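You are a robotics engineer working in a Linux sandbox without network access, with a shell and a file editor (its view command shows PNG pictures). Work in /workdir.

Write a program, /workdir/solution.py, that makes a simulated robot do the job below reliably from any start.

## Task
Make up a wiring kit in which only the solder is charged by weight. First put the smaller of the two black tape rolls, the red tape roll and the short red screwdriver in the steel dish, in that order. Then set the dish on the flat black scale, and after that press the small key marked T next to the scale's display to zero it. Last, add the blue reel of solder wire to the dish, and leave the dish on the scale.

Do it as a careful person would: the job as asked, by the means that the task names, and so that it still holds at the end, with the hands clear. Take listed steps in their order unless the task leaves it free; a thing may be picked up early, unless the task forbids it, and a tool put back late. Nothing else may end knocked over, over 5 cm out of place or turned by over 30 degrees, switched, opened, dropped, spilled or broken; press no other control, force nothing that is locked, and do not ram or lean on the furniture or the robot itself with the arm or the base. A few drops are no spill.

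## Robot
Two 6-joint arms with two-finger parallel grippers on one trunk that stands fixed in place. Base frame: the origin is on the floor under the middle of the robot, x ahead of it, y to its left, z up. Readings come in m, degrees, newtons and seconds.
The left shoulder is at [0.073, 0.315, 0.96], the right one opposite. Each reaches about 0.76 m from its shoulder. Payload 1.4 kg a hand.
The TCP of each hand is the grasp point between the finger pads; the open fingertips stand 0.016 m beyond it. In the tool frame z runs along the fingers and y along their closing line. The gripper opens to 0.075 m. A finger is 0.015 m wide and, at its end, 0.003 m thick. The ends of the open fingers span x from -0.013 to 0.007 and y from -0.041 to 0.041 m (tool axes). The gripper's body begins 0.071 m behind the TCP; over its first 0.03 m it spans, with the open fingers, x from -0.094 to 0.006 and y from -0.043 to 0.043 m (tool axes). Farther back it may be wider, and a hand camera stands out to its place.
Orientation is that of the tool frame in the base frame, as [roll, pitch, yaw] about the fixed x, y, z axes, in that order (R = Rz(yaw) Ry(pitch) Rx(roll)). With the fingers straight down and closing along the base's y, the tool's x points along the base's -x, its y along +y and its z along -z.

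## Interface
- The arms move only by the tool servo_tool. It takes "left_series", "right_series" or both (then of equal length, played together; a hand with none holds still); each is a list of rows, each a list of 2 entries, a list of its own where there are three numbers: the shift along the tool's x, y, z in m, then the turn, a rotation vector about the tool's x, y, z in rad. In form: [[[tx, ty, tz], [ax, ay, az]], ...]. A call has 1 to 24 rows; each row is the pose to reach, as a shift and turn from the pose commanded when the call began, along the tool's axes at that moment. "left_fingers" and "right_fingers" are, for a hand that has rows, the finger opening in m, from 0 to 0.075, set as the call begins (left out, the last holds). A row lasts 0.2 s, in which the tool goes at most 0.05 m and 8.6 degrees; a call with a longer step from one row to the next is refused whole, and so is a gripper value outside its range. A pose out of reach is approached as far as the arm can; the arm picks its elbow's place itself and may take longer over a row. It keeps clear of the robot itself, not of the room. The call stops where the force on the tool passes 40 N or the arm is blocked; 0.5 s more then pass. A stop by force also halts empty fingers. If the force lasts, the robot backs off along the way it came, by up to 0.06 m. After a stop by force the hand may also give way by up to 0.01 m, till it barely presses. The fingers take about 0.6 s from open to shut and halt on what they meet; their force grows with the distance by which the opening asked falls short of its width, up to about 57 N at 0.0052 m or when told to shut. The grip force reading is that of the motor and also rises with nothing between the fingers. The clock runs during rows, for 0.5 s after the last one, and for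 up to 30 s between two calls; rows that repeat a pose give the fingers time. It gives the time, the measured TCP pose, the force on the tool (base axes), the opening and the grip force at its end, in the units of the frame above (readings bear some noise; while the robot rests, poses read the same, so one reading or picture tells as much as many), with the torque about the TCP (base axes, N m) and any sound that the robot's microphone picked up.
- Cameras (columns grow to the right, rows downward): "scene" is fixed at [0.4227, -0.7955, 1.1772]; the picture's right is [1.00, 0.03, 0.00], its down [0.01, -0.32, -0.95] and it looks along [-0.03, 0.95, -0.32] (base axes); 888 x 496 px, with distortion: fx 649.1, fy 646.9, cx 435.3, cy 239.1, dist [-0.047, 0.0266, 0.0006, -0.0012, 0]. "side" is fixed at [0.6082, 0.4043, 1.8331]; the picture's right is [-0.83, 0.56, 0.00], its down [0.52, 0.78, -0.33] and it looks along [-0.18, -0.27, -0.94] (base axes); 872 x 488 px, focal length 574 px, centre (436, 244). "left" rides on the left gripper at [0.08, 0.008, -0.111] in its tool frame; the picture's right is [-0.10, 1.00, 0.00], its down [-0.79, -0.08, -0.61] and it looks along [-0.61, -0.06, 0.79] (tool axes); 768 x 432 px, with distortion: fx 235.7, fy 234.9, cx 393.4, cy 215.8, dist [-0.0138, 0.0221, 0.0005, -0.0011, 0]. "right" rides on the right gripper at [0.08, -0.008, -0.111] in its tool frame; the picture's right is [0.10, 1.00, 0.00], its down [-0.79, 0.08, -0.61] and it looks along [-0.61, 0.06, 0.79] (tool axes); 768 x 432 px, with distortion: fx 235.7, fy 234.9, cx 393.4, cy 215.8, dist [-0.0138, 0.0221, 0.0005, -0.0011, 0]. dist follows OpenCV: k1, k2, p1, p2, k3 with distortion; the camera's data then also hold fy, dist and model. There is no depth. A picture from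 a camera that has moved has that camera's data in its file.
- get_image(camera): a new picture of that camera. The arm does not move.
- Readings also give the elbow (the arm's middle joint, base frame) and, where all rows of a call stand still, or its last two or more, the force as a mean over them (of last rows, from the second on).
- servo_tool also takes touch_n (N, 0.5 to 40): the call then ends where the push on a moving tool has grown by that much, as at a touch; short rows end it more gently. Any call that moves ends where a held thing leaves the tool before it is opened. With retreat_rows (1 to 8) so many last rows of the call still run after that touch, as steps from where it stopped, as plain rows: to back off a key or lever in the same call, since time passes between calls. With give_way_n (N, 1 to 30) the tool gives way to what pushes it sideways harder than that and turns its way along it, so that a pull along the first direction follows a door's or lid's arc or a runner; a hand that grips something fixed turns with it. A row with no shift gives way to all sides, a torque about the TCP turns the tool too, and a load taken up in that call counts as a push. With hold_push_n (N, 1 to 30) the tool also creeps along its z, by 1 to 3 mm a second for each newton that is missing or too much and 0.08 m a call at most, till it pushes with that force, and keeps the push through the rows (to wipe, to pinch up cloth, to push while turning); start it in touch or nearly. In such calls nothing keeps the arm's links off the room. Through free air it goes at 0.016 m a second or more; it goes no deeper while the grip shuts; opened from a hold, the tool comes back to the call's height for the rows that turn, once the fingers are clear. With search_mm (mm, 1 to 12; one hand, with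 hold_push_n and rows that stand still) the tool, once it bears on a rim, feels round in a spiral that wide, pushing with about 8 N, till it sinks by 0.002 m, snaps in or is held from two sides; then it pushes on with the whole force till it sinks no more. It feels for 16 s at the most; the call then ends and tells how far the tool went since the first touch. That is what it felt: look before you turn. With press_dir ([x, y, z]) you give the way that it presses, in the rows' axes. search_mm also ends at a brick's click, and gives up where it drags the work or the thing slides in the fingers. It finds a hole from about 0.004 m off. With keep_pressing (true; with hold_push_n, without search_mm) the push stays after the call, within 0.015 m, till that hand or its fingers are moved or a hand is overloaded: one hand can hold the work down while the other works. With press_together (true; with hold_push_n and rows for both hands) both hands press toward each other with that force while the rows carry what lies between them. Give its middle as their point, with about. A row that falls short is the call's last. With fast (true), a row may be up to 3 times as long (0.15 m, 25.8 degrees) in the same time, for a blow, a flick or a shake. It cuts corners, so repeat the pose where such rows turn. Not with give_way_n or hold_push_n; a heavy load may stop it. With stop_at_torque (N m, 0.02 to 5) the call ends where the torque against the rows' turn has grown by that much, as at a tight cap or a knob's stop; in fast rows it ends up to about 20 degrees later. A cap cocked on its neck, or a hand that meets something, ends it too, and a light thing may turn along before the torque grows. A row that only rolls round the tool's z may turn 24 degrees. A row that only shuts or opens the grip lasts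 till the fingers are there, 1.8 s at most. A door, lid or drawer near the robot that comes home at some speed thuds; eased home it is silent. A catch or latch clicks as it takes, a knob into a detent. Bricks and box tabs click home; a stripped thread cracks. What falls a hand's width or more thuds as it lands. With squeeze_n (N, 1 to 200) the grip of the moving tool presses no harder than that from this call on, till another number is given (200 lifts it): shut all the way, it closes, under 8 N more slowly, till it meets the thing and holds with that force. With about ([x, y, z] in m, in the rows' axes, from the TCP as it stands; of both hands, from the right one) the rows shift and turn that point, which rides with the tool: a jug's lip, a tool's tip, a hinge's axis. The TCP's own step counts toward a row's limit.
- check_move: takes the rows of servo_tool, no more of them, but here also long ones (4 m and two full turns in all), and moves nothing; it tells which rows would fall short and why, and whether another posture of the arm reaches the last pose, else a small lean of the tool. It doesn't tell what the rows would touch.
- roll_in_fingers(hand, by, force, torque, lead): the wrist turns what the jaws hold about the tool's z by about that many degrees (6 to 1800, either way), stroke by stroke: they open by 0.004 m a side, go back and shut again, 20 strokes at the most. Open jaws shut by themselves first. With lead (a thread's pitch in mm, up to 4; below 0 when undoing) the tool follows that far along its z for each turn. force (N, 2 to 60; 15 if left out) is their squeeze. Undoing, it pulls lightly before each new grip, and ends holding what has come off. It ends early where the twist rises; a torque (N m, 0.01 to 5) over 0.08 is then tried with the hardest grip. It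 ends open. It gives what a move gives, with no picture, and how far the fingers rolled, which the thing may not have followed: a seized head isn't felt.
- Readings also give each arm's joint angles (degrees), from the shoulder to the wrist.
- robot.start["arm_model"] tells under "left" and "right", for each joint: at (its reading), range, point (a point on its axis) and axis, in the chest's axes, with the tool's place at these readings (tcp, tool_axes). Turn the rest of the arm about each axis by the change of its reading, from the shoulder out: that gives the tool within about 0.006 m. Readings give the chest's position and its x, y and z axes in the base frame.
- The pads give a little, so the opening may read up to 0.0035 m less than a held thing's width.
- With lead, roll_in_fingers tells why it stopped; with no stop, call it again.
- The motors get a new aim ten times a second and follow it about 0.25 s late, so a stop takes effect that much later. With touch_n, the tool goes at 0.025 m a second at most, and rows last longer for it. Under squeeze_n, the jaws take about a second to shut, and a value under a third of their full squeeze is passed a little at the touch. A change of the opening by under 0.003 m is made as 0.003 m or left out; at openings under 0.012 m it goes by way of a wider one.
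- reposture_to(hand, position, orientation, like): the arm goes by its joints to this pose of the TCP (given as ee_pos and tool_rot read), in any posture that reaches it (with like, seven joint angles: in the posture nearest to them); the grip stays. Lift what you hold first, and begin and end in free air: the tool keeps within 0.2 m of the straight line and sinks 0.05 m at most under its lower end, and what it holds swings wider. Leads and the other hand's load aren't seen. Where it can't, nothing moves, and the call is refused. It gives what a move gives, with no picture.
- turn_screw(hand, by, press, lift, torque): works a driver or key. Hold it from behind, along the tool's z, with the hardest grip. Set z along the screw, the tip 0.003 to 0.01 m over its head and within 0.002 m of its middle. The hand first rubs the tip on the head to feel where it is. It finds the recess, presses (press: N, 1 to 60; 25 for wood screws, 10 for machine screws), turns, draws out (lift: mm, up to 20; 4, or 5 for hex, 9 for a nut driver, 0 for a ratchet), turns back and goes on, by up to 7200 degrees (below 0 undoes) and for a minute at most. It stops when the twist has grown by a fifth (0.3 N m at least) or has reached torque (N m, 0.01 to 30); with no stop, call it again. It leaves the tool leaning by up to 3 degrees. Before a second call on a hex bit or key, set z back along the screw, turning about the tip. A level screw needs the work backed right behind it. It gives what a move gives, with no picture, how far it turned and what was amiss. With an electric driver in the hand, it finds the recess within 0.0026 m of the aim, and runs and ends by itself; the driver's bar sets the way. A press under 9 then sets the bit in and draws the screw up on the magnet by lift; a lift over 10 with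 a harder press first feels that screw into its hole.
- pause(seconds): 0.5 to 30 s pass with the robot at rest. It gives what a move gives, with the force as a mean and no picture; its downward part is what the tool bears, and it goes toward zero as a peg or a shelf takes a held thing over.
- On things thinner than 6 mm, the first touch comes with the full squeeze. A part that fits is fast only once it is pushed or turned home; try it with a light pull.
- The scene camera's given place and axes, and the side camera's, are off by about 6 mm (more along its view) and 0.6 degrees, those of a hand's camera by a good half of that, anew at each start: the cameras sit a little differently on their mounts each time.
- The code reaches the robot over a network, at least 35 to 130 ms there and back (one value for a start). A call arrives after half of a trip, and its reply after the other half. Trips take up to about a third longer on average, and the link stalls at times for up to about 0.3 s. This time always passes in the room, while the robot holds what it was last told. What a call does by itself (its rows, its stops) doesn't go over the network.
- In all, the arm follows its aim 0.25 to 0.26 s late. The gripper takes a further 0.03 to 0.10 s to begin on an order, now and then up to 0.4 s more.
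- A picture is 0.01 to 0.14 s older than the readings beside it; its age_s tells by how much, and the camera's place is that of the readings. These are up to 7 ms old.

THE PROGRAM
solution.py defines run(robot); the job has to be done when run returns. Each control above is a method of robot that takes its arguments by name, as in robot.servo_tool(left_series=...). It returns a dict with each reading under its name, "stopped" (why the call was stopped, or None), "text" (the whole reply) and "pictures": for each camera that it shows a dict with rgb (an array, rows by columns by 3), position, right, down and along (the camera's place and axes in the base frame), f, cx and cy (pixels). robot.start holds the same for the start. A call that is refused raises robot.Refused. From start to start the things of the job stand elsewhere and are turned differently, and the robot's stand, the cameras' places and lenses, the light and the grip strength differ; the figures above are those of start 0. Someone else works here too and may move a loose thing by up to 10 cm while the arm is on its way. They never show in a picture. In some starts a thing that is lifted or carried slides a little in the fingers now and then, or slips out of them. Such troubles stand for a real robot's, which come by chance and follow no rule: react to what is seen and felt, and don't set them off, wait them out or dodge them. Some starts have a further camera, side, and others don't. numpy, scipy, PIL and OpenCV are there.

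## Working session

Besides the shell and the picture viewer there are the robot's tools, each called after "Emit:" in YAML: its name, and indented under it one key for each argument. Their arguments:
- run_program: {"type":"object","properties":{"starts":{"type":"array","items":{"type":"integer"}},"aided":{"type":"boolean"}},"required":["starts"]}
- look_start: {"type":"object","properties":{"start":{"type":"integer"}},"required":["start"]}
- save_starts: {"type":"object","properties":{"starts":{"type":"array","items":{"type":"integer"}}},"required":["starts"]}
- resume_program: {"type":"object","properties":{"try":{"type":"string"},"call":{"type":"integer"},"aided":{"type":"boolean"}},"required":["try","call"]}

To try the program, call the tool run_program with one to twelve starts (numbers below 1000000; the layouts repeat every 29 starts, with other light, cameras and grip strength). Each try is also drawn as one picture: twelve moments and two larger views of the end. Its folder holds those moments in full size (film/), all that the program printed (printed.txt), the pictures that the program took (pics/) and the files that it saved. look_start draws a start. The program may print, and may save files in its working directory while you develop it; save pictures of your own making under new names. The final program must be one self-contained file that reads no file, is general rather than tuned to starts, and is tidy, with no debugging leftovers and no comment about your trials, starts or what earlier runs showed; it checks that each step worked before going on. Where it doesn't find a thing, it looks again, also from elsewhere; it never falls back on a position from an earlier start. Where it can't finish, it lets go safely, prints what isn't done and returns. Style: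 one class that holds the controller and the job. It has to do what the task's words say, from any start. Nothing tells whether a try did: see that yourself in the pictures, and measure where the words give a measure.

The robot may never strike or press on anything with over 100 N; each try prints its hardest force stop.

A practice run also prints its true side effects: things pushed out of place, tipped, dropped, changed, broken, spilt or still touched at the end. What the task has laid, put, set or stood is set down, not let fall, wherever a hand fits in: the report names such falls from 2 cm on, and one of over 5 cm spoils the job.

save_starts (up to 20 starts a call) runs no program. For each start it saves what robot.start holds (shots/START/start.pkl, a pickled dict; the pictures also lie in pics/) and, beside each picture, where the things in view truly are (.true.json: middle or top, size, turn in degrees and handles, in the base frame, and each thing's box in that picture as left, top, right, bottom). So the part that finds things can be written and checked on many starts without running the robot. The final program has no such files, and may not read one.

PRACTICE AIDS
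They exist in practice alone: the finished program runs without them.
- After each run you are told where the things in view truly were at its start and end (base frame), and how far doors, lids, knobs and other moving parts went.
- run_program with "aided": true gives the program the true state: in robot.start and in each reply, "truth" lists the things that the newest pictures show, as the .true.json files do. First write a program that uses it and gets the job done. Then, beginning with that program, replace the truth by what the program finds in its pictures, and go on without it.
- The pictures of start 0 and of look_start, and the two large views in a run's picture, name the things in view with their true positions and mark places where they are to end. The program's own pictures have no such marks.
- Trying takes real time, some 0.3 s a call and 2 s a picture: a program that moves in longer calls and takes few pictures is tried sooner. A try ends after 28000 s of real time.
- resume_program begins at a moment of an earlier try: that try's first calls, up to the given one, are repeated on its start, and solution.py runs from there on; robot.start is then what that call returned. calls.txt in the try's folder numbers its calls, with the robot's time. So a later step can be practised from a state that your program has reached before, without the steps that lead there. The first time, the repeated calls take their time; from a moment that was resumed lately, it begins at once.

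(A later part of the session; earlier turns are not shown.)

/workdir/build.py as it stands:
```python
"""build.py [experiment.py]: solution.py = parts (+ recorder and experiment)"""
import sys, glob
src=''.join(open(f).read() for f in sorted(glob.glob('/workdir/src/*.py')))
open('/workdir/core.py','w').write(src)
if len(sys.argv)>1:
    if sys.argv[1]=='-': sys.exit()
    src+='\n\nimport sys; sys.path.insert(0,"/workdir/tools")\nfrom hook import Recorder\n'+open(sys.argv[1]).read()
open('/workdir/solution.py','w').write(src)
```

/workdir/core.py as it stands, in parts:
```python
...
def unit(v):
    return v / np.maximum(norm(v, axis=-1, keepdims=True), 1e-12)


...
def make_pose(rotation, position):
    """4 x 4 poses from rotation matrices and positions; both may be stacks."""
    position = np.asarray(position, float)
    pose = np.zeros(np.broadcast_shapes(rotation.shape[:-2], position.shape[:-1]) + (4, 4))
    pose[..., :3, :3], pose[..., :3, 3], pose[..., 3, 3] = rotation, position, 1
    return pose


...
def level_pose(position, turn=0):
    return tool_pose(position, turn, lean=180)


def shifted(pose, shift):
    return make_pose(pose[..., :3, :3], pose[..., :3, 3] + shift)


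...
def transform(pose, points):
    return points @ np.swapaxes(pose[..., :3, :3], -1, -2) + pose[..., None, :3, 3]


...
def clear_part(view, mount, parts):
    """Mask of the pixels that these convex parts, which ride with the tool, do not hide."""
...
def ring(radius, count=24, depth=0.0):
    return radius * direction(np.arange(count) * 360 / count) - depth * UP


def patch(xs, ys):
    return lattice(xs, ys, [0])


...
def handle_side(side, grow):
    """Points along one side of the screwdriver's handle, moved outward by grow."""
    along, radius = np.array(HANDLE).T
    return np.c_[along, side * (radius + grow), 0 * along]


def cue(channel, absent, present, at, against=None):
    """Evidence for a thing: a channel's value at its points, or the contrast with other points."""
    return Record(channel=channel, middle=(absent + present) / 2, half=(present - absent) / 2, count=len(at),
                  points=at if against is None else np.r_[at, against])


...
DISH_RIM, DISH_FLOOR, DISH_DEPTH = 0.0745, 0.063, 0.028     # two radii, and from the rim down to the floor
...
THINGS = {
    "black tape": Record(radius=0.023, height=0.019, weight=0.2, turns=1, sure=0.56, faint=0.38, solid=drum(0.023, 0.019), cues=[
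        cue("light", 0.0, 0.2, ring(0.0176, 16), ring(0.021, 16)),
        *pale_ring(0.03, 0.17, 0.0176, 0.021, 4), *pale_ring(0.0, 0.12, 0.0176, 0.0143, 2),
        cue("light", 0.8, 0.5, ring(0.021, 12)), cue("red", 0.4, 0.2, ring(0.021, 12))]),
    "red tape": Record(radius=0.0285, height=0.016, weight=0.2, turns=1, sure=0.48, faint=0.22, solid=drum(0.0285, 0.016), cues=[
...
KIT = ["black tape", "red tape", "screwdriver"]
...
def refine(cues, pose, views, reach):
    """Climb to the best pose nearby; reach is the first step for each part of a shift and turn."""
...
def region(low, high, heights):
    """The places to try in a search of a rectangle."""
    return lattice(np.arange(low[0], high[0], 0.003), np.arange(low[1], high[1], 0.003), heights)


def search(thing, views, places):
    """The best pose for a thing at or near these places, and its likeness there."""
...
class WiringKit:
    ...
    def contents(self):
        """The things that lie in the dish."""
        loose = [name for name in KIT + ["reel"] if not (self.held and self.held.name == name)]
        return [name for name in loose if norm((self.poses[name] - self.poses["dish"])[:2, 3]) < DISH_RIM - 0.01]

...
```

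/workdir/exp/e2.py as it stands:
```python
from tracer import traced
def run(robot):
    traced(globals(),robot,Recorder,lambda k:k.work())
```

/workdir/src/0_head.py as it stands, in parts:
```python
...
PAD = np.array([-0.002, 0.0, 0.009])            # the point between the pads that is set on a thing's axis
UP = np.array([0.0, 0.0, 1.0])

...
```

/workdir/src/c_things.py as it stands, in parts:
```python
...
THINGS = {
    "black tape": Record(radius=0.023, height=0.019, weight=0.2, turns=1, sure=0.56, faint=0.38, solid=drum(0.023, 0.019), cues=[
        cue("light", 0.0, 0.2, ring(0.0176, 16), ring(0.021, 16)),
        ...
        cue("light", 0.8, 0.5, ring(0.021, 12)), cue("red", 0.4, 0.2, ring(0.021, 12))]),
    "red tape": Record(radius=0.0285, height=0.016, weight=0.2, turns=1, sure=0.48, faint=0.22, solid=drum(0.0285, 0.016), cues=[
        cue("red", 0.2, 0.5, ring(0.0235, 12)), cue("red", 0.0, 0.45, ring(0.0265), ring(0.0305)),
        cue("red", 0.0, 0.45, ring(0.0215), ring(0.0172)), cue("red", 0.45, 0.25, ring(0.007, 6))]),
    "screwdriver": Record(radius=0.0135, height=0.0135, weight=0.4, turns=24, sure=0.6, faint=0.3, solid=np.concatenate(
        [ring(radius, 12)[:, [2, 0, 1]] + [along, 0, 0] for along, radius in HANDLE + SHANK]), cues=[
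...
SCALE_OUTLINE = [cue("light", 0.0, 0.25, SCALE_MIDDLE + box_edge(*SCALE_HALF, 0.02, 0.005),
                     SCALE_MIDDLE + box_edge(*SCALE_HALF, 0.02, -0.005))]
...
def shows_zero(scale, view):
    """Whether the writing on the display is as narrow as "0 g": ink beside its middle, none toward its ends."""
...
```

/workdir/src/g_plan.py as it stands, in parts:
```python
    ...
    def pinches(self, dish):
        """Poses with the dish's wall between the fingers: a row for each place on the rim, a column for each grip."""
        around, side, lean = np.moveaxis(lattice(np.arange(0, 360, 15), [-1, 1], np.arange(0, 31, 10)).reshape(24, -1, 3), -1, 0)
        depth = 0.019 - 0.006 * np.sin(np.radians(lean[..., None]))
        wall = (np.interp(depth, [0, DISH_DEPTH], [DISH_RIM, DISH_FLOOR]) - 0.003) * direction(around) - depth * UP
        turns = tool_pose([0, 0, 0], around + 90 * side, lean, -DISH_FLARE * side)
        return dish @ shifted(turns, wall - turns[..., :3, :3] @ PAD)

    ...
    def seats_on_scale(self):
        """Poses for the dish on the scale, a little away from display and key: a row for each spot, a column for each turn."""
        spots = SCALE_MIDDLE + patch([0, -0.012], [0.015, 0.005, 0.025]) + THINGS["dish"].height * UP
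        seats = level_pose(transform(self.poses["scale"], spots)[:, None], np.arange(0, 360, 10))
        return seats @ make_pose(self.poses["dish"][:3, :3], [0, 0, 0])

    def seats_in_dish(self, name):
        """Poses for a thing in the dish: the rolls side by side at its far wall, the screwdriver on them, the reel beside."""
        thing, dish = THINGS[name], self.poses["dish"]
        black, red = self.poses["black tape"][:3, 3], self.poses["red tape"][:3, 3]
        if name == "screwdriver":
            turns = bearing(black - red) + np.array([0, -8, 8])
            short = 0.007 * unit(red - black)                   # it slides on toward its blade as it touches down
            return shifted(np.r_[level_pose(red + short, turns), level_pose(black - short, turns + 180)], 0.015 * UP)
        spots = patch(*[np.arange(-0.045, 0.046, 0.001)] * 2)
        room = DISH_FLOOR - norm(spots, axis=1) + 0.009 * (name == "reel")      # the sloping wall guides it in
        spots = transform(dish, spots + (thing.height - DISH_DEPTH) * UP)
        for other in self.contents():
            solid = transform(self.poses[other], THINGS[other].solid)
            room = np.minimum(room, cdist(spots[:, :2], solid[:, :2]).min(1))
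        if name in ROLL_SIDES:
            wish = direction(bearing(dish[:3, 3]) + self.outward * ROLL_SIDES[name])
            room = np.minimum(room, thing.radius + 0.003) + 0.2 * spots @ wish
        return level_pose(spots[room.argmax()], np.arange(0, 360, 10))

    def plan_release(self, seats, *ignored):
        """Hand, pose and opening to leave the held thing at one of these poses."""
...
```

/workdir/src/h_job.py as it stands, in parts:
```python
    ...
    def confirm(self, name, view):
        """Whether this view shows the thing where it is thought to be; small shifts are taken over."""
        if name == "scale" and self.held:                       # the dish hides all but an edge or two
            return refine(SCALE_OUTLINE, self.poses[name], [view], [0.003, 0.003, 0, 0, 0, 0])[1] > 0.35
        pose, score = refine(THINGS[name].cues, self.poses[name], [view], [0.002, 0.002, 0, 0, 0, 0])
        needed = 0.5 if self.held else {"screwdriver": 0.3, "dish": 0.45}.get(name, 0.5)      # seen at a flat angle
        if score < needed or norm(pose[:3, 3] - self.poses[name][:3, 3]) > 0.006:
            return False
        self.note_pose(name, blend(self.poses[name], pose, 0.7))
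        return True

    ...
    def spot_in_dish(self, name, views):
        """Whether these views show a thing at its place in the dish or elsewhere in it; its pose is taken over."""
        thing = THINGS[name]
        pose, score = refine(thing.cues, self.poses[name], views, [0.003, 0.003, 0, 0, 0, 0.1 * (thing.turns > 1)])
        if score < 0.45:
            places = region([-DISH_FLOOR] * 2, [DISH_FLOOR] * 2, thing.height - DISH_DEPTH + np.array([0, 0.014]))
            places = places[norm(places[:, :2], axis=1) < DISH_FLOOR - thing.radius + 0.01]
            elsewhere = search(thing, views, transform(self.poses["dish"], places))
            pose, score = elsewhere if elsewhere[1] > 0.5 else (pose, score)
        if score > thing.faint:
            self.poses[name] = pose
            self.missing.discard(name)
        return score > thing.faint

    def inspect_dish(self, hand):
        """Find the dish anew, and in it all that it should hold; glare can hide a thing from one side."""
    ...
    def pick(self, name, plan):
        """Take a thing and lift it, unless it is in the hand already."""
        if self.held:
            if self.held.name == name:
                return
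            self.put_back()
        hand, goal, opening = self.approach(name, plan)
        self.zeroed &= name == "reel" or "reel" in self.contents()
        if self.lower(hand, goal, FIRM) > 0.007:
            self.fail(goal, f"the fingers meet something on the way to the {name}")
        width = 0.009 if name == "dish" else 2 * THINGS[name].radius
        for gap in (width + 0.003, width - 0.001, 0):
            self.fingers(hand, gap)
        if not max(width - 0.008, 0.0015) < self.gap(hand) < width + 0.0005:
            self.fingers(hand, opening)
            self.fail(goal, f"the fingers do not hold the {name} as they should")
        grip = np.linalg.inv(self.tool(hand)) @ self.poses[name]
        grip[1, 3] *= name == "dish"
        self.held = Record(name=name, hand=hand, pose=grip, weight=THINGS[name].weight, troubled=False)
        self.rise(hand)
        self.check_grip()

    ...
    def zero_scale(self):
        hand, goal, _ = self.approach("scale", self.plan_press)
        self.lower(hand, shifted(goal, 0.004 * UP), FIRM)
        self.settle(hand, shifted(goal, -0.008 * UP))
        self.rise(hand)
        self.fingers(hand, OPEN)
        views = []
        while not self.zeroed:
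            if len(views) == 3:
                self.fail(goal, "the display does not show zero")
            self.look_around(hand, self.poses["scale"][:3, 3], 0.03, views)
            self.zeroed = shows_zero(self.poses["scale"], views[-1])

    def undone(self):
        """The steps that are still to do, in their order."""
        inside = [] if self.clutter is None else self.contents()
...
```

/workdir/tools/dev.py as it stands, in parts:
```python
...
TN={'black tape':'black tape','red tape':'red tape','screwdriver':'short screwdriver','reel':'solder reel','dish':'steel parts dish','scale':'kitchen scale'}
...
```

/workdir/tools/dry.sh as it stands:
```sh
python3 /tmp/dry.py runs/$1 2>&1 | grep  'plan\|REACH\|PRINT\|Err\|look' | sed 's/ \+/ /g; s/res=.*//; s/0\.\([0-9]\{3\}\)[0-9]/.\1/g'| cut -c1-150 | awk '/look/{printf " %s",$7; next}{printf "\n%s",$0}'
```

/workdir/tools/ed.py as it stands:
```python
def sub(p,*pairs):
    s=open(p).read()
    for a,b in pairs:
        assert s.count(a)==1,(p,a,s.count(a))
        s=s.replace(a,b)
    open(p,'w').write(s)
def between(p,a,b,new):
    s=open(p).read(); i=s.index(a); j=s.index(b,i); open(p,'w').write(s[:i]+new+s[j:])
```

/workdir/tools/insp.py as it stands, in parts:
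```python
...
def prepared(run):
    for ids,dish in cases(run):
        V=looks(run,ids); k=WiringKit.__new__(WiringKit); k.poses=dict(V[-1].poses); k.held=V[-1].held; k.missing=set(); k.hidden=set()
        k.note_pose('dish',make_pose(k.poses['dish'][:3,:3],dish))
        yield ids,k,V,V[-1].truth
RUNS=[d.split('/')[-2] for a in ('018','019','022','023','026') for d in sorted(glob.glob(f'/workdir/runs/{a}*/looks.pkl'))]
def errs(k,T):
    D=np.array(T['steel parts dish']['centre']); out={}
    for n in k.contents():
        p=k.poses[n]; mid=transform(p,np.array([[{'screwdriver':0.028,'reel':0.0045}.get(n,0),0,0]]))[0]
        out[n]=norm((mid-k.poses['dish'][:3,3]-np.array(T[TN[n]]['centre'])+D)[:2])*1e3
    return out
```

```bash
cd /workdir && cat > /tmp/i3.py <<'E'
import sys; sys.path[:0]=['/workdir/tools']
from insp import *
THINGS['red tape'].cues=THINGS['red tape'].cues[:3]; S0=THINGS['screwdriver'].cues; THINGS['screwdriver'].cues=S0[:6]+S0[7:]
def job(run):
    out=[]
    for ids,k,V,T in prepared(run):
        poses=k.poses; D=np.array(T['steel parts dish']['centre'])
        for n in KIT+['reel']:
            th=THINGS[n]; there=norm((np.array(T[TN[n]]['centre'])-D)[:2])<0.065 and not(k.held and k.held.name==n)
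            places=region([-DISH_FLOOR]*2,[DISH_FLOOR]*2,th.height-DISH_DEPTH+np.array([0,0.014])); places=places[norm(places[:,:2],axis=1)<DISH_FLOOR-th.radius+0.01]
            p2,s2=search(th,V,transform(poses['dish'],places)); p1,s1=refine(th.cues,poses[n],V,[.003,.003,0,0,0,.1*(th.turns>1)])
            def er(p): return norm((transform(p,np.array([[.028*(th.turns>1)+.0045*(n=='reel'),0,0]]))[0]-poses['dish'][:3,3]-np.array(T[TN[n]]['centre'])+D)[:2])*1e3
            out.append((run,ids[0],n,there,er(poses[n]),er(p1),s1,er(p2),s2,T[TN[n]]['tilt'],'reel' in k.contents(),(p2[2,3]-poses['dish'][2,3]-th.height+DISH_DEPTH)*1e3))
    return out
with Pool(2) as p: R=sum(p.map(job,RUNS),[])
pickle.dump(R,open('/tmp/i3.pkl','wb'))
for n in KIT+['reel']:
    pr=[r for r in R if r[2]==n and r[3]]; ab=[r for r in R if r[2]==n and not r[3]]
    print(n,len(pr),'score',np.percentile([r[8] for r in pr],[0,2,5,25,50]).round(2).tolist(),'err',np.percentile([r[7] for r in pr],[50,75,90,97]).round(1).tolist(),'absent',len(ab),np.percentile([r[8] for r in ab],[50,90,100]).round(2).tolist())
    for r in pr:
        if r[7]>9 or r[8]<0.4: print('   ',r[0],r[1],f'prior {r[4]:.0f} local {r[5]:.0f} {r[6]:.2f} search {r[7]:.0f} {r[8]:.2f} t{r[9]} reel {r[10]:d} lvl {r[11]:.0f}')
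E
time OMP_NUM_THREADS=1 python3 /tmp/i3.py
```

```text
black tape 187 score [0.4, 0.5, 0.54, 0.69, 0.76] err [1.1, 1.7, 2.6, 7.5] absent 2 [0.3, 0.3, 0.3]
    018_start83 24 prior 1 local 2 0.49 search 40 0.51 t0 reel 1 lvl -1
    023_start75 13 prior 17 local 16 0.22 search 38 0.40 t14 reel 0 lvl 14
    023_start82 14 prior 4 local 2 0.51 search 15 0.56 t0 reel 0 lvl 14
red tape 148 score [0.07, 0.34, 0.37, 0.46, 0.59] err [1.2, 1.9, 4.9, 16.0] absent 41 [0.08, 0.09, 0.25]
    018_start68 23 prior 3 local 1 0.38 search 11 0.40 t0 reel 1 lvl 15
    018_start69 20 prior 2 local 1 0.39 search 0 0.39 t0 reel 1 lvl 1
    018_start83 24 prior 2 local 8 0.35 search 6 0.38 t0 reel 1 lvl 15
    019_start74 29 prior 6 local 1 0.37 search 0 0.36 t2 reel 0 lvl -0
    019_start74 33 prior 10 local 11 0.21 search 25 0.32 t0 reel 0 lvl 14
    019_start74 45 prior 11 local 5 0.36 search 6 0.38 t0 reel 1 lvl -0
    022_start71 20 prior 1 local 1 0.38 search 1 0.37 t0 reel 1 lvl 1
    022_start74 10 prior 3 local 1 0.36 search 1 0.37 t2 reel 0 lvl 2
    022_start78 20 prior 3 local 2 0.37 search 12 0.40 t0 reel 1 lvl 15
    022_start79 20 prior 1 local 4 0.32 search 22 0.38 t0 reel 0 lvl 1
    022_start79 26 prior 6 local 3 0.31 search 14 0.36 t0 reel 1 lvl 15
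    022_start80 27 prior 1 local 2 0.38 search 2 0.38 t0 reel 1 lvl 1
    022_start85 10 prior 2 local 1 0.36 search 0 0.36 t2 reel 0 lvl 1
    022_start85 23 prior 7 local 1 0.38 search 1 0.38 t0 reel 1 lvl 1
    023_start75 13 prior 33 local 33 0.05 search 66 0.07 t14 reel 0 lvl 14
    023_start76 14 prior 1 local 5 0.34 search 5 0.35 t0 reel 0 lvl 1
    023_start76 20 prior 5 local 5 0.34 search 33 0.34 t0 reel 1 lvl 15
    023_start80 22 prior 3 local 1 0.38 search 1 0.39 t0 reel 1 lvl 1
    023_start82 14 prior 1 local 2 0.33 search 12 0.52 t0 reel 0 lvl 1
    026_start104 35 prior 26 local 20 0.31 search 17 0.39 t0 reel 1 lvl 1
    026_start89 14 prior 4 local 1 0.38 search 9 0.43 t0 reel 0 lvl 1
    026_start89 20 prior 10 local 1 0.37 search 2 0.37 t0 reel 1 lvl 1
screwdriver 115 score [0.07, 0.53, 0.56, 0.63, 0.66] err [3.7, 5.8, 12.2, 64.7] absent 74 [0.13, 0.54, 0.59]
    019_start47 20 prior 1 local 3 0.59 search 58 0.60 t83 reel 1 lvl 1
    019_start71 14 prior 15 local 19 0.50 search 16 0.65 t145 reel 0 lvl 14
    019_start71 21 prior 19 local 18 0.50 search 16 0.65 t145 reel 0 lvl 14
    019_start71 23 prior 23 local 15 0.28 search 49 0.49 t145 reel 0 lvl 1
    019_start74 45 prior 3 local 7 0.63 search 71 0.71 t83 reel 1 lvl 13
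    022_start74 23 prior 7 local 5 0.59 search 13 0.54 t92 reel 0 lvl 2
    022_start80 27 prior 6 local 2 0.64 search 12 0.69 t92 reel 1 lvl 1
    023_start75 13 prior 46 local 48 0.03 search 39 0.07 t95 reel 0 lvl 14
    023_start80 22 prior 2 local 6 0.65 search 62 0.65 t92 reel 1 lvl 16
    023_start82 14 prior 6 local 4 0.56 search 13 0.64 t92 reel 0 lvl 15
    023_start86 24 prior 5 local 1 0.34 search 76 0.58 t86 reel 1 lvl 2
    026_start104 23 prior 22 local 19 0.39 search 9 0.66 t86 reel 0 lvl 1
    026_start88 23 prior 12 local 1 0.31 search 70 0.63 t84 reel 1 lvl 2
    026_start89 20 prior 13 local 2 0.63 search 67 0.65 t91 reel 1 lvl 16
reel 36 score [0.29, 0.44, 0.52, 0.64, 0.75] err [2.8, 7.7, 9.3, 9.7] absent 153 [0.17, 0.2, 0.26]
    018_start71 20 prior 48 local 52 0.25 search 15 0.29 t134 reel 1 lvl 15
    018_start72 23 prior 1 local 3 0.71 search 10 0.71 t20 reel 1 lvl -1
    019_start60 32 prior 3 local 2 0.83 search 9 0.83 t0 reel 1 lvl -1
    019_start84 20 prior 3 local 1 0.83 search 9 0.83 t0 reel 1 lvl -1
    023_start87 36 prior 11 local 5 0.55 search 9 0.58 t29 reel 1 lvl 2
real	1m9.589s
user	2m15.044s
sys	0m0.842s
```

```bash
cd /workdir && rm -rf /tmp/src_bak7 && cp -r src /tmp/src_bak7 && python3 - <<'E'
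import sys; sys.path.insert(0,'tools')
from ed import *
sub('src/0_head.py',('UP = np.array(','''GRIP_MIDDLE = np.array([-0.005, 0.0, 0.0])      # the middle of what the pads cover of the dish's wall
UP = np.array('''))
sub('src/c_things.py',
('sure=0.48, faint=0.22','sure=0.48, faint=0.26'),
('''}


SCALE_OUTLINE''','''}
HEAPED = THINGS | {"red tape": Record(**vars(THINGS["red tape"]) | {"cues": THINGS["red tape"].cues[:-1]})}  # hole covered
SCALE_OUTLINE'''))
sub('src/g_plan.py',
('''        depth = 0.019 - 0.006 * np.sin(np.radians(lean[..., None]))''','''        depth = 0.0104 - 0.006 * np.sin(np.radians(lean[..., None]))'''),
('wall - turns[..., :3, :3] @ PAD)','wall - turns[..., :3, :3] @ GRIP_MIDDLE)'),
('''        seats = level_pose(transform(self.poses["scale"], spots)[:, None], np.arange(0, 360, 10))
        return seats @ make_pose(self.poses["dish"][:3, :3], [0, 0, 0])
''','''        return level_pose(transform(self.poses["scale"], spots)[:, None], np.arange(0, 360, 10))
'''),
('''            short = 0.007 * unit(red - black)                   # it slides on toward its blade as it touches down
            return shifted(np.r_[level_pose(red + short, turns), level_pose(black - short, turns + 180)], 0.015 * UP)''',
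'''            short = 0.007 * unit(red - black)                   # it slides on toward its blade as it touches down
            seats = np.r_[level_pose(red + short, turns), level_pose(black - short, turns + 180)]
            return shifted(seats, 0.015 * UP + 0.002 * unit((red + black - 2 * dish[:3, 3]) * [1, 1, 0]))'''),
('''            room = np.minimum(room, thing.radius + 0.003) + 0.2 * spots @ wish
''','''            room = np.minimum(room, thing.radius + 0.003) + 0.2 * spots @ wish
        elif room.max() < thing.radius - 0.004 and norm((self.poses["screwdriver"][:3, 3] - red)[:2]) > 0.03:
            return level_pose(red + thing.height * UP, np.arange(0, 360, 10))   # the screwdriver has taken its room
'''))
sub('src/h_job.py',
('''        thing = THINGS[name]
        pose, score = refine(thing.cues, self.poses[name], views, [0.003, 0.003, 0, 0, 0, 0.1 * (thing.turns > 1)])
        if score < 0.45:
            places = region([-DISH_FLOOR] * 2, [DISH_FLOOR] * 2, thing.height - DISH_DEPTH + np.array([0, 0.014]))
            places = places[norm(places[:, :2], axis=1) < DISH_FLOOR - thing.radius + 0.01]
            elsewhere = search(thing, views, transform(self.poses["dish"], places))
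            pose, score = elsewhere if elsewhere[1] > 0.5 else (pose, score)
''','''        thing = HEAPED[name]
        pose, score = refine(thing.cues, self.poses[name], views, [0.003, 0.003, 0, 0, 0, 0.1 * (thing.turns > 1)])
        places = region([-DISH_FLOOR] * 2, [DISH_FLOOR] * 2, thing.height - DISH_DEPTH + np.array([0, 0.014]))
        places = places[norm(places[:, :2], axis=1) < DISH_FLOOR - thing.radius + 0.01]
        elsewhere = search(thing, views, transform(self.poses["dish"], places))
        if elsewhere[1] > max(score + 0.12, thing.faint + 0.16):
            pose, score = elsewhere
'''),
('''        for gap in (width + 0.003, width - 0.001, 0):
''','''        for gap in (*np.linspace(width + 0.0035, width - 0.006, 4), 0):        # by and by, so that nothing is jolted
'''),
('''            self.zeroed = shows_zero(self.poses["scale"], views[-1])
''','''            self.zeroed = shows_zero(self.poses["scale"], views[-1])
        self.target = "dish"
        self.inspect_dish(hand)
'''))
E
python3 build.py - && cat > /tmp/i4.py <<'E'
import sys; sys.path[:0]=['/workdir/tools']
from insp import *
def job(run):
    out=[]
    for ids,k,V,T in prepared(run):
        D=np.array(T['steel parts dish']['centre']); inside=k.contents(); e0=errs(k,T)
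        for n in KIT+['reel']:
            there=norm((np.array(T[TN[n]]['centre'])-D)[:2])<0.065 and not(k.held and k.held.name==n)
            if n not in inside: k.poses[n]=shifted(level_pose(k.poses['red tape' if 'red tape' in inside else 'dish'][:3,3]*[1,1,0]+k.poses['dish'][2,3]*UP,-50),(THINGS[n].height-DISH_DEPTH+.014*(n=='screwdriver'))*UP)
            ok=k.spot_in_dish(n,V); out.append((run,ids[0],n,there,ok,errs(k,T).get(n,99),e0.get(n,99),'reel' in inside))
    return out
with Pool(2) as p: R=sum(p.map(job,RUNS),[])
for n in KIT+['reel']:
    pr=[r for r in R if r[2]==n and r[3]]; ab=[r for r in R if r[2]==n and not r[3]]
    print(n,len(pr),'missed',[r[:2] for r in pr if not r[4]],'err',np.percentile([r[5] for r in pr],[50,75,90,97]).round(1).tolist(),'absent',len(ab),'false',sum(r[4] for r in ab),[(r[0],r[1],round(r[5])) for r in pr if r[5]>9 and not r[7] and n!='screwdriver'])
E
time OMP_NUM_THREADS=1 python3 /tmp/i4.py
```

```text
black tape 187 missed [('023_start75', 13), ('023_start80', 14), ('023_start80', 16)] err [1.0, 1.6, 2.1, 3.8] absent 2 false 0 [('023_start75', 13, 17), ('023_start80', 14, 12), ('023_start80', 16, 12)]
red tape 148 missed [('019_start74', 33), ('023_start75', 13)] err [1.2, 1.8, 3.5, 7.9] absent 41 false 0 [('019_start74', 33, 10), ('023_start75', 13, 33), ('023_start82', 14, 12)]
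screwdriver 115 missed [('023_start75', 13)] err [4.5, 7.9, 11.5, 47.9] absent 74 false 31 []
reel 36 missed [('018_start71', 20)] err [2.3, 3.1, 5.6, 8.1] absent 153 false 0 []
real	1m4.923s
user	2m6.457s
sys	0m0.737s
```

```bash
cd /workdir && cat > /tmp/i5.py <<'E'
import sys; sys.path[:0]=['/workdir/tools']
from insp import *
th=THINGS['screwdriver']; S0=th.cues
neck=lambda s:cue('red',0,.55,handle_side(s,-.002)[4:],handle_side(s,.003)[4:])
core_=[cue('red',.2,.5,patch([x-.003,x+.003],[-.003,0,.003])) for x in(-.008,.004,.014,.024,.034)]
SV={'cur':S0,'neck':S0[:4]+[neck(1),neck(-1)]+S0[7:],'core':core_+S0[2:4]+[neck(1),neck(-1)]+S0[7:],'core2':core_[1:]+S0[2:4]+S0[4:6]+S0[7:]}
def job(run):
    out=[]
    for ids,k,V,T in prepared(run):
        D=np.array(T['steel parts dish']['centre']); n='screwdriver'
        if 'red tape' not in k.contents() or run=='023_start75' and ids[0]==13: continue
        there=norm((np.array(T[TN[n]]['centre'])-D)[:2])<0.065
        for key,c in SV.items():
            th.cues=c
            places=region([-DISH_FLOOR]*2,[DISH_FLOOR]*2,th.height-DISH_DEPTH+np.array([0,0.014])); places=places[norm(places[:,:2],axis=1)<DISH_FLOOR-th.radius+0.01]
            p2,s2=search(th,V,transform(k.poses['dish'],places)); p1,s1=refine(c,k.poses[n],V,[.003,.003,0,0,0,.1])
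            p=p2 if s2>s1+.12 else p1
            e=norm((transform(p,np.array([[.028,0,0]]))[0]-k.poses['dish'][:3,3]-np.array(T[TN[n]]['centre'])+D)[:2])*1e3
            out.append((key,there,max(s1,s2),e,'reel' in k.contents()))
    return out
with Pool(2) as p: R=sum(p.map(job,RUNS),[])
for key in SV:
    pr=np.array([r[2:] for r in R if r[0]==key and r[1]],float); ab=np.array([r[2] for r in R if r[0]==key and not r[1]])
    print(key,'present',np.sort(pr[:,0])[:10].round(2).tolist(),np.median(pr[:,0]).round(2),'err',np.percentile(pr[pr[:,2]==0,1],[50,75,90,97]).round(1).tolist(),'absent',np.sort(ab)[::-1][:8].round(2).tolist(),np.median(ab).round(2))
E
time OMP_NUM_THREADS=1 python3 /tmp/i5.py
```

```text
cur present [0.48, 0.53, 0.53, 0.54, 0.54, 0.54, 0.55, 0.55, 0.56, 0.57] 0.63 err [4.3, 5.9, 10.2, 13.7] absent [0.69, 0.68, 0.68, 0.68, 0.67, 0.65, 0.63, 0.6] 0.54
neck present [0.49, 0.55, 0.59, 0.6, 0.6, 0.6, 0.61, 0.61, 0.61, 0.62] 0.71 err [3.7, 5.0, 7.0, 14.0] absent [0.7, 0.69, 0.69, 0.68, 0.67, 0.66, 0.64, 0.61] 0.56
core present [0.55, 0.58, 0.61, 0.62, 0.63, 0.64, 0.64, 0.65, 0.65, 0.66] 0.74 err [3.2, 5.0, 9.6, 26.7] absent [0.72, 0.72, 0.71, 0.71, 0.7, 0.67, 0.65, 0.65] 0.56
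core2 present [0.53, 0.55, 0.56, 0.59, 0.6, 0.61, 0.62, 0.62, 0.62, 0.62] 0.7 err [3.3, 4.9, 8.9, 28.4] absent [0.72, 0.71, 0.71, 0.7, 0.7, 0.67, 0.65, 0.63] 0.55
real	1m22.112s
user	2m37.621s
sys	0m0.727s
```

```bash
cd /workdir && sed -i 's/        for key,c in SV.items():/        if not there: k.poses[n]=level_pose(k.poses["red tape"][:3,3]+.014*UP,-50)\n&/' /tmp/i5.py && time OMP_NUM_THREADS=1 python3 /tmp/i5.py
```

```text
cur present [0.48, 0.53, 0.53, 0.54, 0.54, 0.54, 0.55, 0.55, 0.56, 0.57] 0.63 err [4.3, 5.9, 10.2, 13.7] absent [0.58, 0.58, 0.56, 0.56, 0.55, 0.55, 0.54, 0.54] 0.52
neck present [0.49, 0.55, 0.59, 0.6, 0.6, 0.6, 0.61, 0.61, 0.61, 0.62] 0.71 err [3.7, 5.0, 7.0, 14.0] absent [0.61, 0.6, 0.59, 0.59, 0.57, 0.57, 0.57, 0.56] 0.53
core present [0.55, 0.58, 0.61, 0.62, 0.63, 0.64, 0.64, 0.65, 0.65, 0.66] 0.74 err [3.2, 5.0, 9.6, 26.7] absent [0.65, 0.65, 0.63, 0.62, 0.62, 0.61, 0.6, 0.59] 0.55
core2 present [0.53, 0.55, 0.56, 0.59, 0.6, 0.61, 0.62, 0.62, 0.62, 0.62] 0.7 err [3.3, 4.9, 8.9, 28.4] absent [0.63, 0.63, 0.62, 0.58, 0.58, 0.58, 0.57, 0.57] 0.52
real	1m27.228s
user	2m42.633s
sys	0m0.851s
```

```bash
cd /workdir && cat > /tmp/i6.py <<'E'
import sys; sys.path[:0]=['/workdir/tools']
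from insp import *
th=THINGS['screwdriver']; S0=th.cues
neck=lambda s:cue('red',0,.55,handle_side(s,-.002)[4:],handle_side(s,.003)[4:])
SV={'cur':(S0,0),'cur mask':(S0,1),'nobutt mask':(S0[:6]+S0[7:],1),'neck mask':(S0[:4]+[neck(1),neck(-1)]+S0[7:],1)}
def job(run):
    out=[]
    for ids,k,V,T in prepared(run):
        D=np.array(T['steel parts dish']['centre']); n='screwdriver'
        if 'red tape' not in k.contents() or run=='023_start75' and ids[0]==13: continue
        there=norm((np.array(T[TN[n]]['centre'])-D)[:2])<0.065
        if not k.spot_in_dish('red tape',V): continue
        red=k.poses['red tape']
        if not there: k.poses[n]=level_pose(red[:3,3]+.014*UP,-50)
        W=[]
        for v in V:
            roll=np.maximum(clear_part(v,v.pose,[transform(red,THINGS['red tape'].solid)]),1-clear_part(v,v.pose,[transform(red,ring(0.016))]))
            W.append(Record(**vars(v)|{'clear':v.clear*roll}))
        for key,(c,m) in SV.items():
            th.cues=c; U=W if m else V
            places=region([-DISH_FLOOR]*2,[DISH_FLOOR]*2,th.height-DISH_DEPTH+np.array([0,0.014])); places=transform(k.poses['dish'],places[norm(places[:,:2],axis=1)<DISH_FLOOR-th.radius+0.01])
            if not m: places=places[np.abs(norm((places-red[:3,3])[:,:2],axis=1)-0.025)>0.013]
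            p2,s2=search(th,U,places); p1,s1=refine(c,k.poses[n],U,[.003,.003,0,0,0,.1])
            p=p2 if s2>s1+.12 else p1
            e=norm((transform(p,np.array([[.028,0,0]]))[0]-k.poses['dish'][:3,3]-np.array(T[TN[n]]['centre'])+D)[:2])*1e3
            out.append((key,there,max(s1,s2),e,'reel' in k.contents()))
    return out
with Pool(2) as p: R=sum(p.map(job,RUNS),[])
for key in SV:
    pr=np.array([r[2:] for r in R if r[0]==key and r[1]],float); ab=np.array([r[2] for r in R if r[0]==key and not r[1]])
    print(key,'present',np.sort(pr[:,0])[:10].round(2).tolist(),np.median(pr[:,0]).round(2),'err',np.percentile(pr[pr[:,2]==0,1],[50,75,90,97]).round(1).tolist(),'absent',np.sort(ab)[::-1][:8].round(2).tolist(),np.median(ab).round(2))
E
time OMP_NUM_THREADS=1 python3 /tmp/i6.py
```

```text
cur present [0.47, 0.5, 0.51, 0.53, 0.54, 0.54, 0.54, 0.54, 0.55, 0.55] 0.63 err [4.4, 5.9, 10.3, 13.8] absent [0.51, 0.46, 0.45, 0.45, 0.43, 0.43, 0.42, 0.41] 0.39
cur mask present [0.5, 0.5, 0.5, 0.52, 0.53, 0.53, 0.54, 0.54, 0.55, 0.55] 0.61 err [3.3, 5.1, 8.1, 19.0] absent [0.55, 0.53, 0.52, 0.5, 0.5, 0.49, 0.46, 0.46] 0.41
nobutt mask present [0.55, 0.56, 0.57, 0.58, 0.58, 0.58, 0.58, 0.59, 0.61, 0.61] 0.7 err [3.4, 4.7, 8.1, 14.7] absent [0.58, 0.58, 0.56, 0.54, 0.53, 0.51, 0.51, 0.49] 0.44
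neck mask present [0.52, 0.6, 0.6, 0.61, 0.61, 0.62, 0.62, 0.63, 0.63, 0.63] 0.72 err [2.8, 4.6, 8.2, 14.8] absent [0.55, 0.54, 0.54, 0.53, 0.53, 0.52, 0.51, 0.5] 0.44
real	1m6.137s
user	2m6.900s
sys	0m0.626s
```

```bash
cd /workdir && python3 - <<'E'
import sys; sys.path.insert(0,'tools')
from ed import *
sub('src/c_things.py',('sure=0.48, faint=0.26','sure=0.48, faint=0.29'),('sure=0.6, faint=0.3,','sure=0.6, faint=0.46,'),('sure=0.56, faint=0.38','sure=0.56, faint=0.41'))
sub('src/h_job.py',
('''        places = places[norm(places[:, :2], axis=1) < DISH_FLOOR - thing.radius + 0.01]
        elsewhere = search(thing, views, transform(self.poses["dish"], places))
        if elsewhere[1] > max(score + 0.12, thing.faint + 0.16):
''','''        places = transform(self.poses["dish"], places[norm(places[:, :2], axis=1) < DISH_FLOOR - thing.radius + 0.01])
        if name == "screwdriver":                               # the red roll's wall looks much like its handle
            places = places[np.abs(norm(places[:, :2] - self.poses["red tape"][:2, 3], axis=1) - 0.025) > 0.013]
        elsewhere = search(thing, views, places)
        if elsewhere[1] > score + (0.12 if score > thing.faint else 0):
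'''))
E
python3 build.py - && time OMP_NUM_THREADS=1 python3 /tmp/i4.py; bash tools/dry.sh 022_start86; python3 build.py exp/e2.py; rm -rf /tmp/insp
```

```text
black tape 187 missed [('023_start75', 13)] err [1.0, 1.7, 2.1, 4.4] absent 2 false 0 [('023_start75', 13, 17)]
red tape 148 missed [('023_start75', 13)] err [1.2, 1.8, 3.5, 7.9] absent 41 false 0 [('019_start74', 33, 25), ('023_start75', 13, 33), ('023_start82', 14, 12)]
screwdriver 115 missed [('023_start75', 13)] err [4.5, 7.5, 10.7, 38.4] absent 74 false 1 []
reel 36 missed [('018_start71', 20)] err [2.3, 3.1, 5.6, 8.1] absent 153 false 0 []

5s plan_grasp black tape -> left (.479,.300,.799 h30 lean8 tilt-0) .066  q3=82
5s plan_release <(36, 4, 4)> -> left (.396,.314,.797 h-10 lean8 tilt-0) .051  q3=108 q3=105 q3=106
7s plan_grasp red tape -> left (.489,.288,.786 h50 lean0 tilt-0) .075  q3=71
7s plan_release <(36, 4, 4)> -> left (.359,.350,.800 h100 lean0 tilt0) .062  q3=119 q3=117 q3=105
10s plan_grasp screwdriver -> left (.639,.293,.786 h3 lean27 tilt5) .047  q3=43
10s plan_release <(6, 4, 4)> -> left (.354,.360,.818 h-41 lean27 tilt5) .032  q3=123 q3=129 q3=106
12s plan_pinch -> left (.296,.317,.793 h89 lean32 tilt17) .030  q3=157
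12s plan_release <(6, 36, 4, 4)> scale -> left (.346,-.155,.813 h40 lean30 tilt17) .014  q3=61 q3=53 q3=68
14s plan_press -> right (.473,-.121,.799 h45 lean0 tilt-0) 0  q3=52 q3=82 q3=92 q3=84
16s plan_grasp reel -> right (.353,-.005,.783 h-60 lean8 tilt-0) .072  q3=89
16s plan_release <(36, 4, 4)> -> right (.354,-.211,.816 h5 lean8 tilt-0) .057  q3=114 q3=92 q3=84
18s PRINT The wiring kit is made up.
real	0m52.468s
user	1m38.120s
sys	0m0.497s
```

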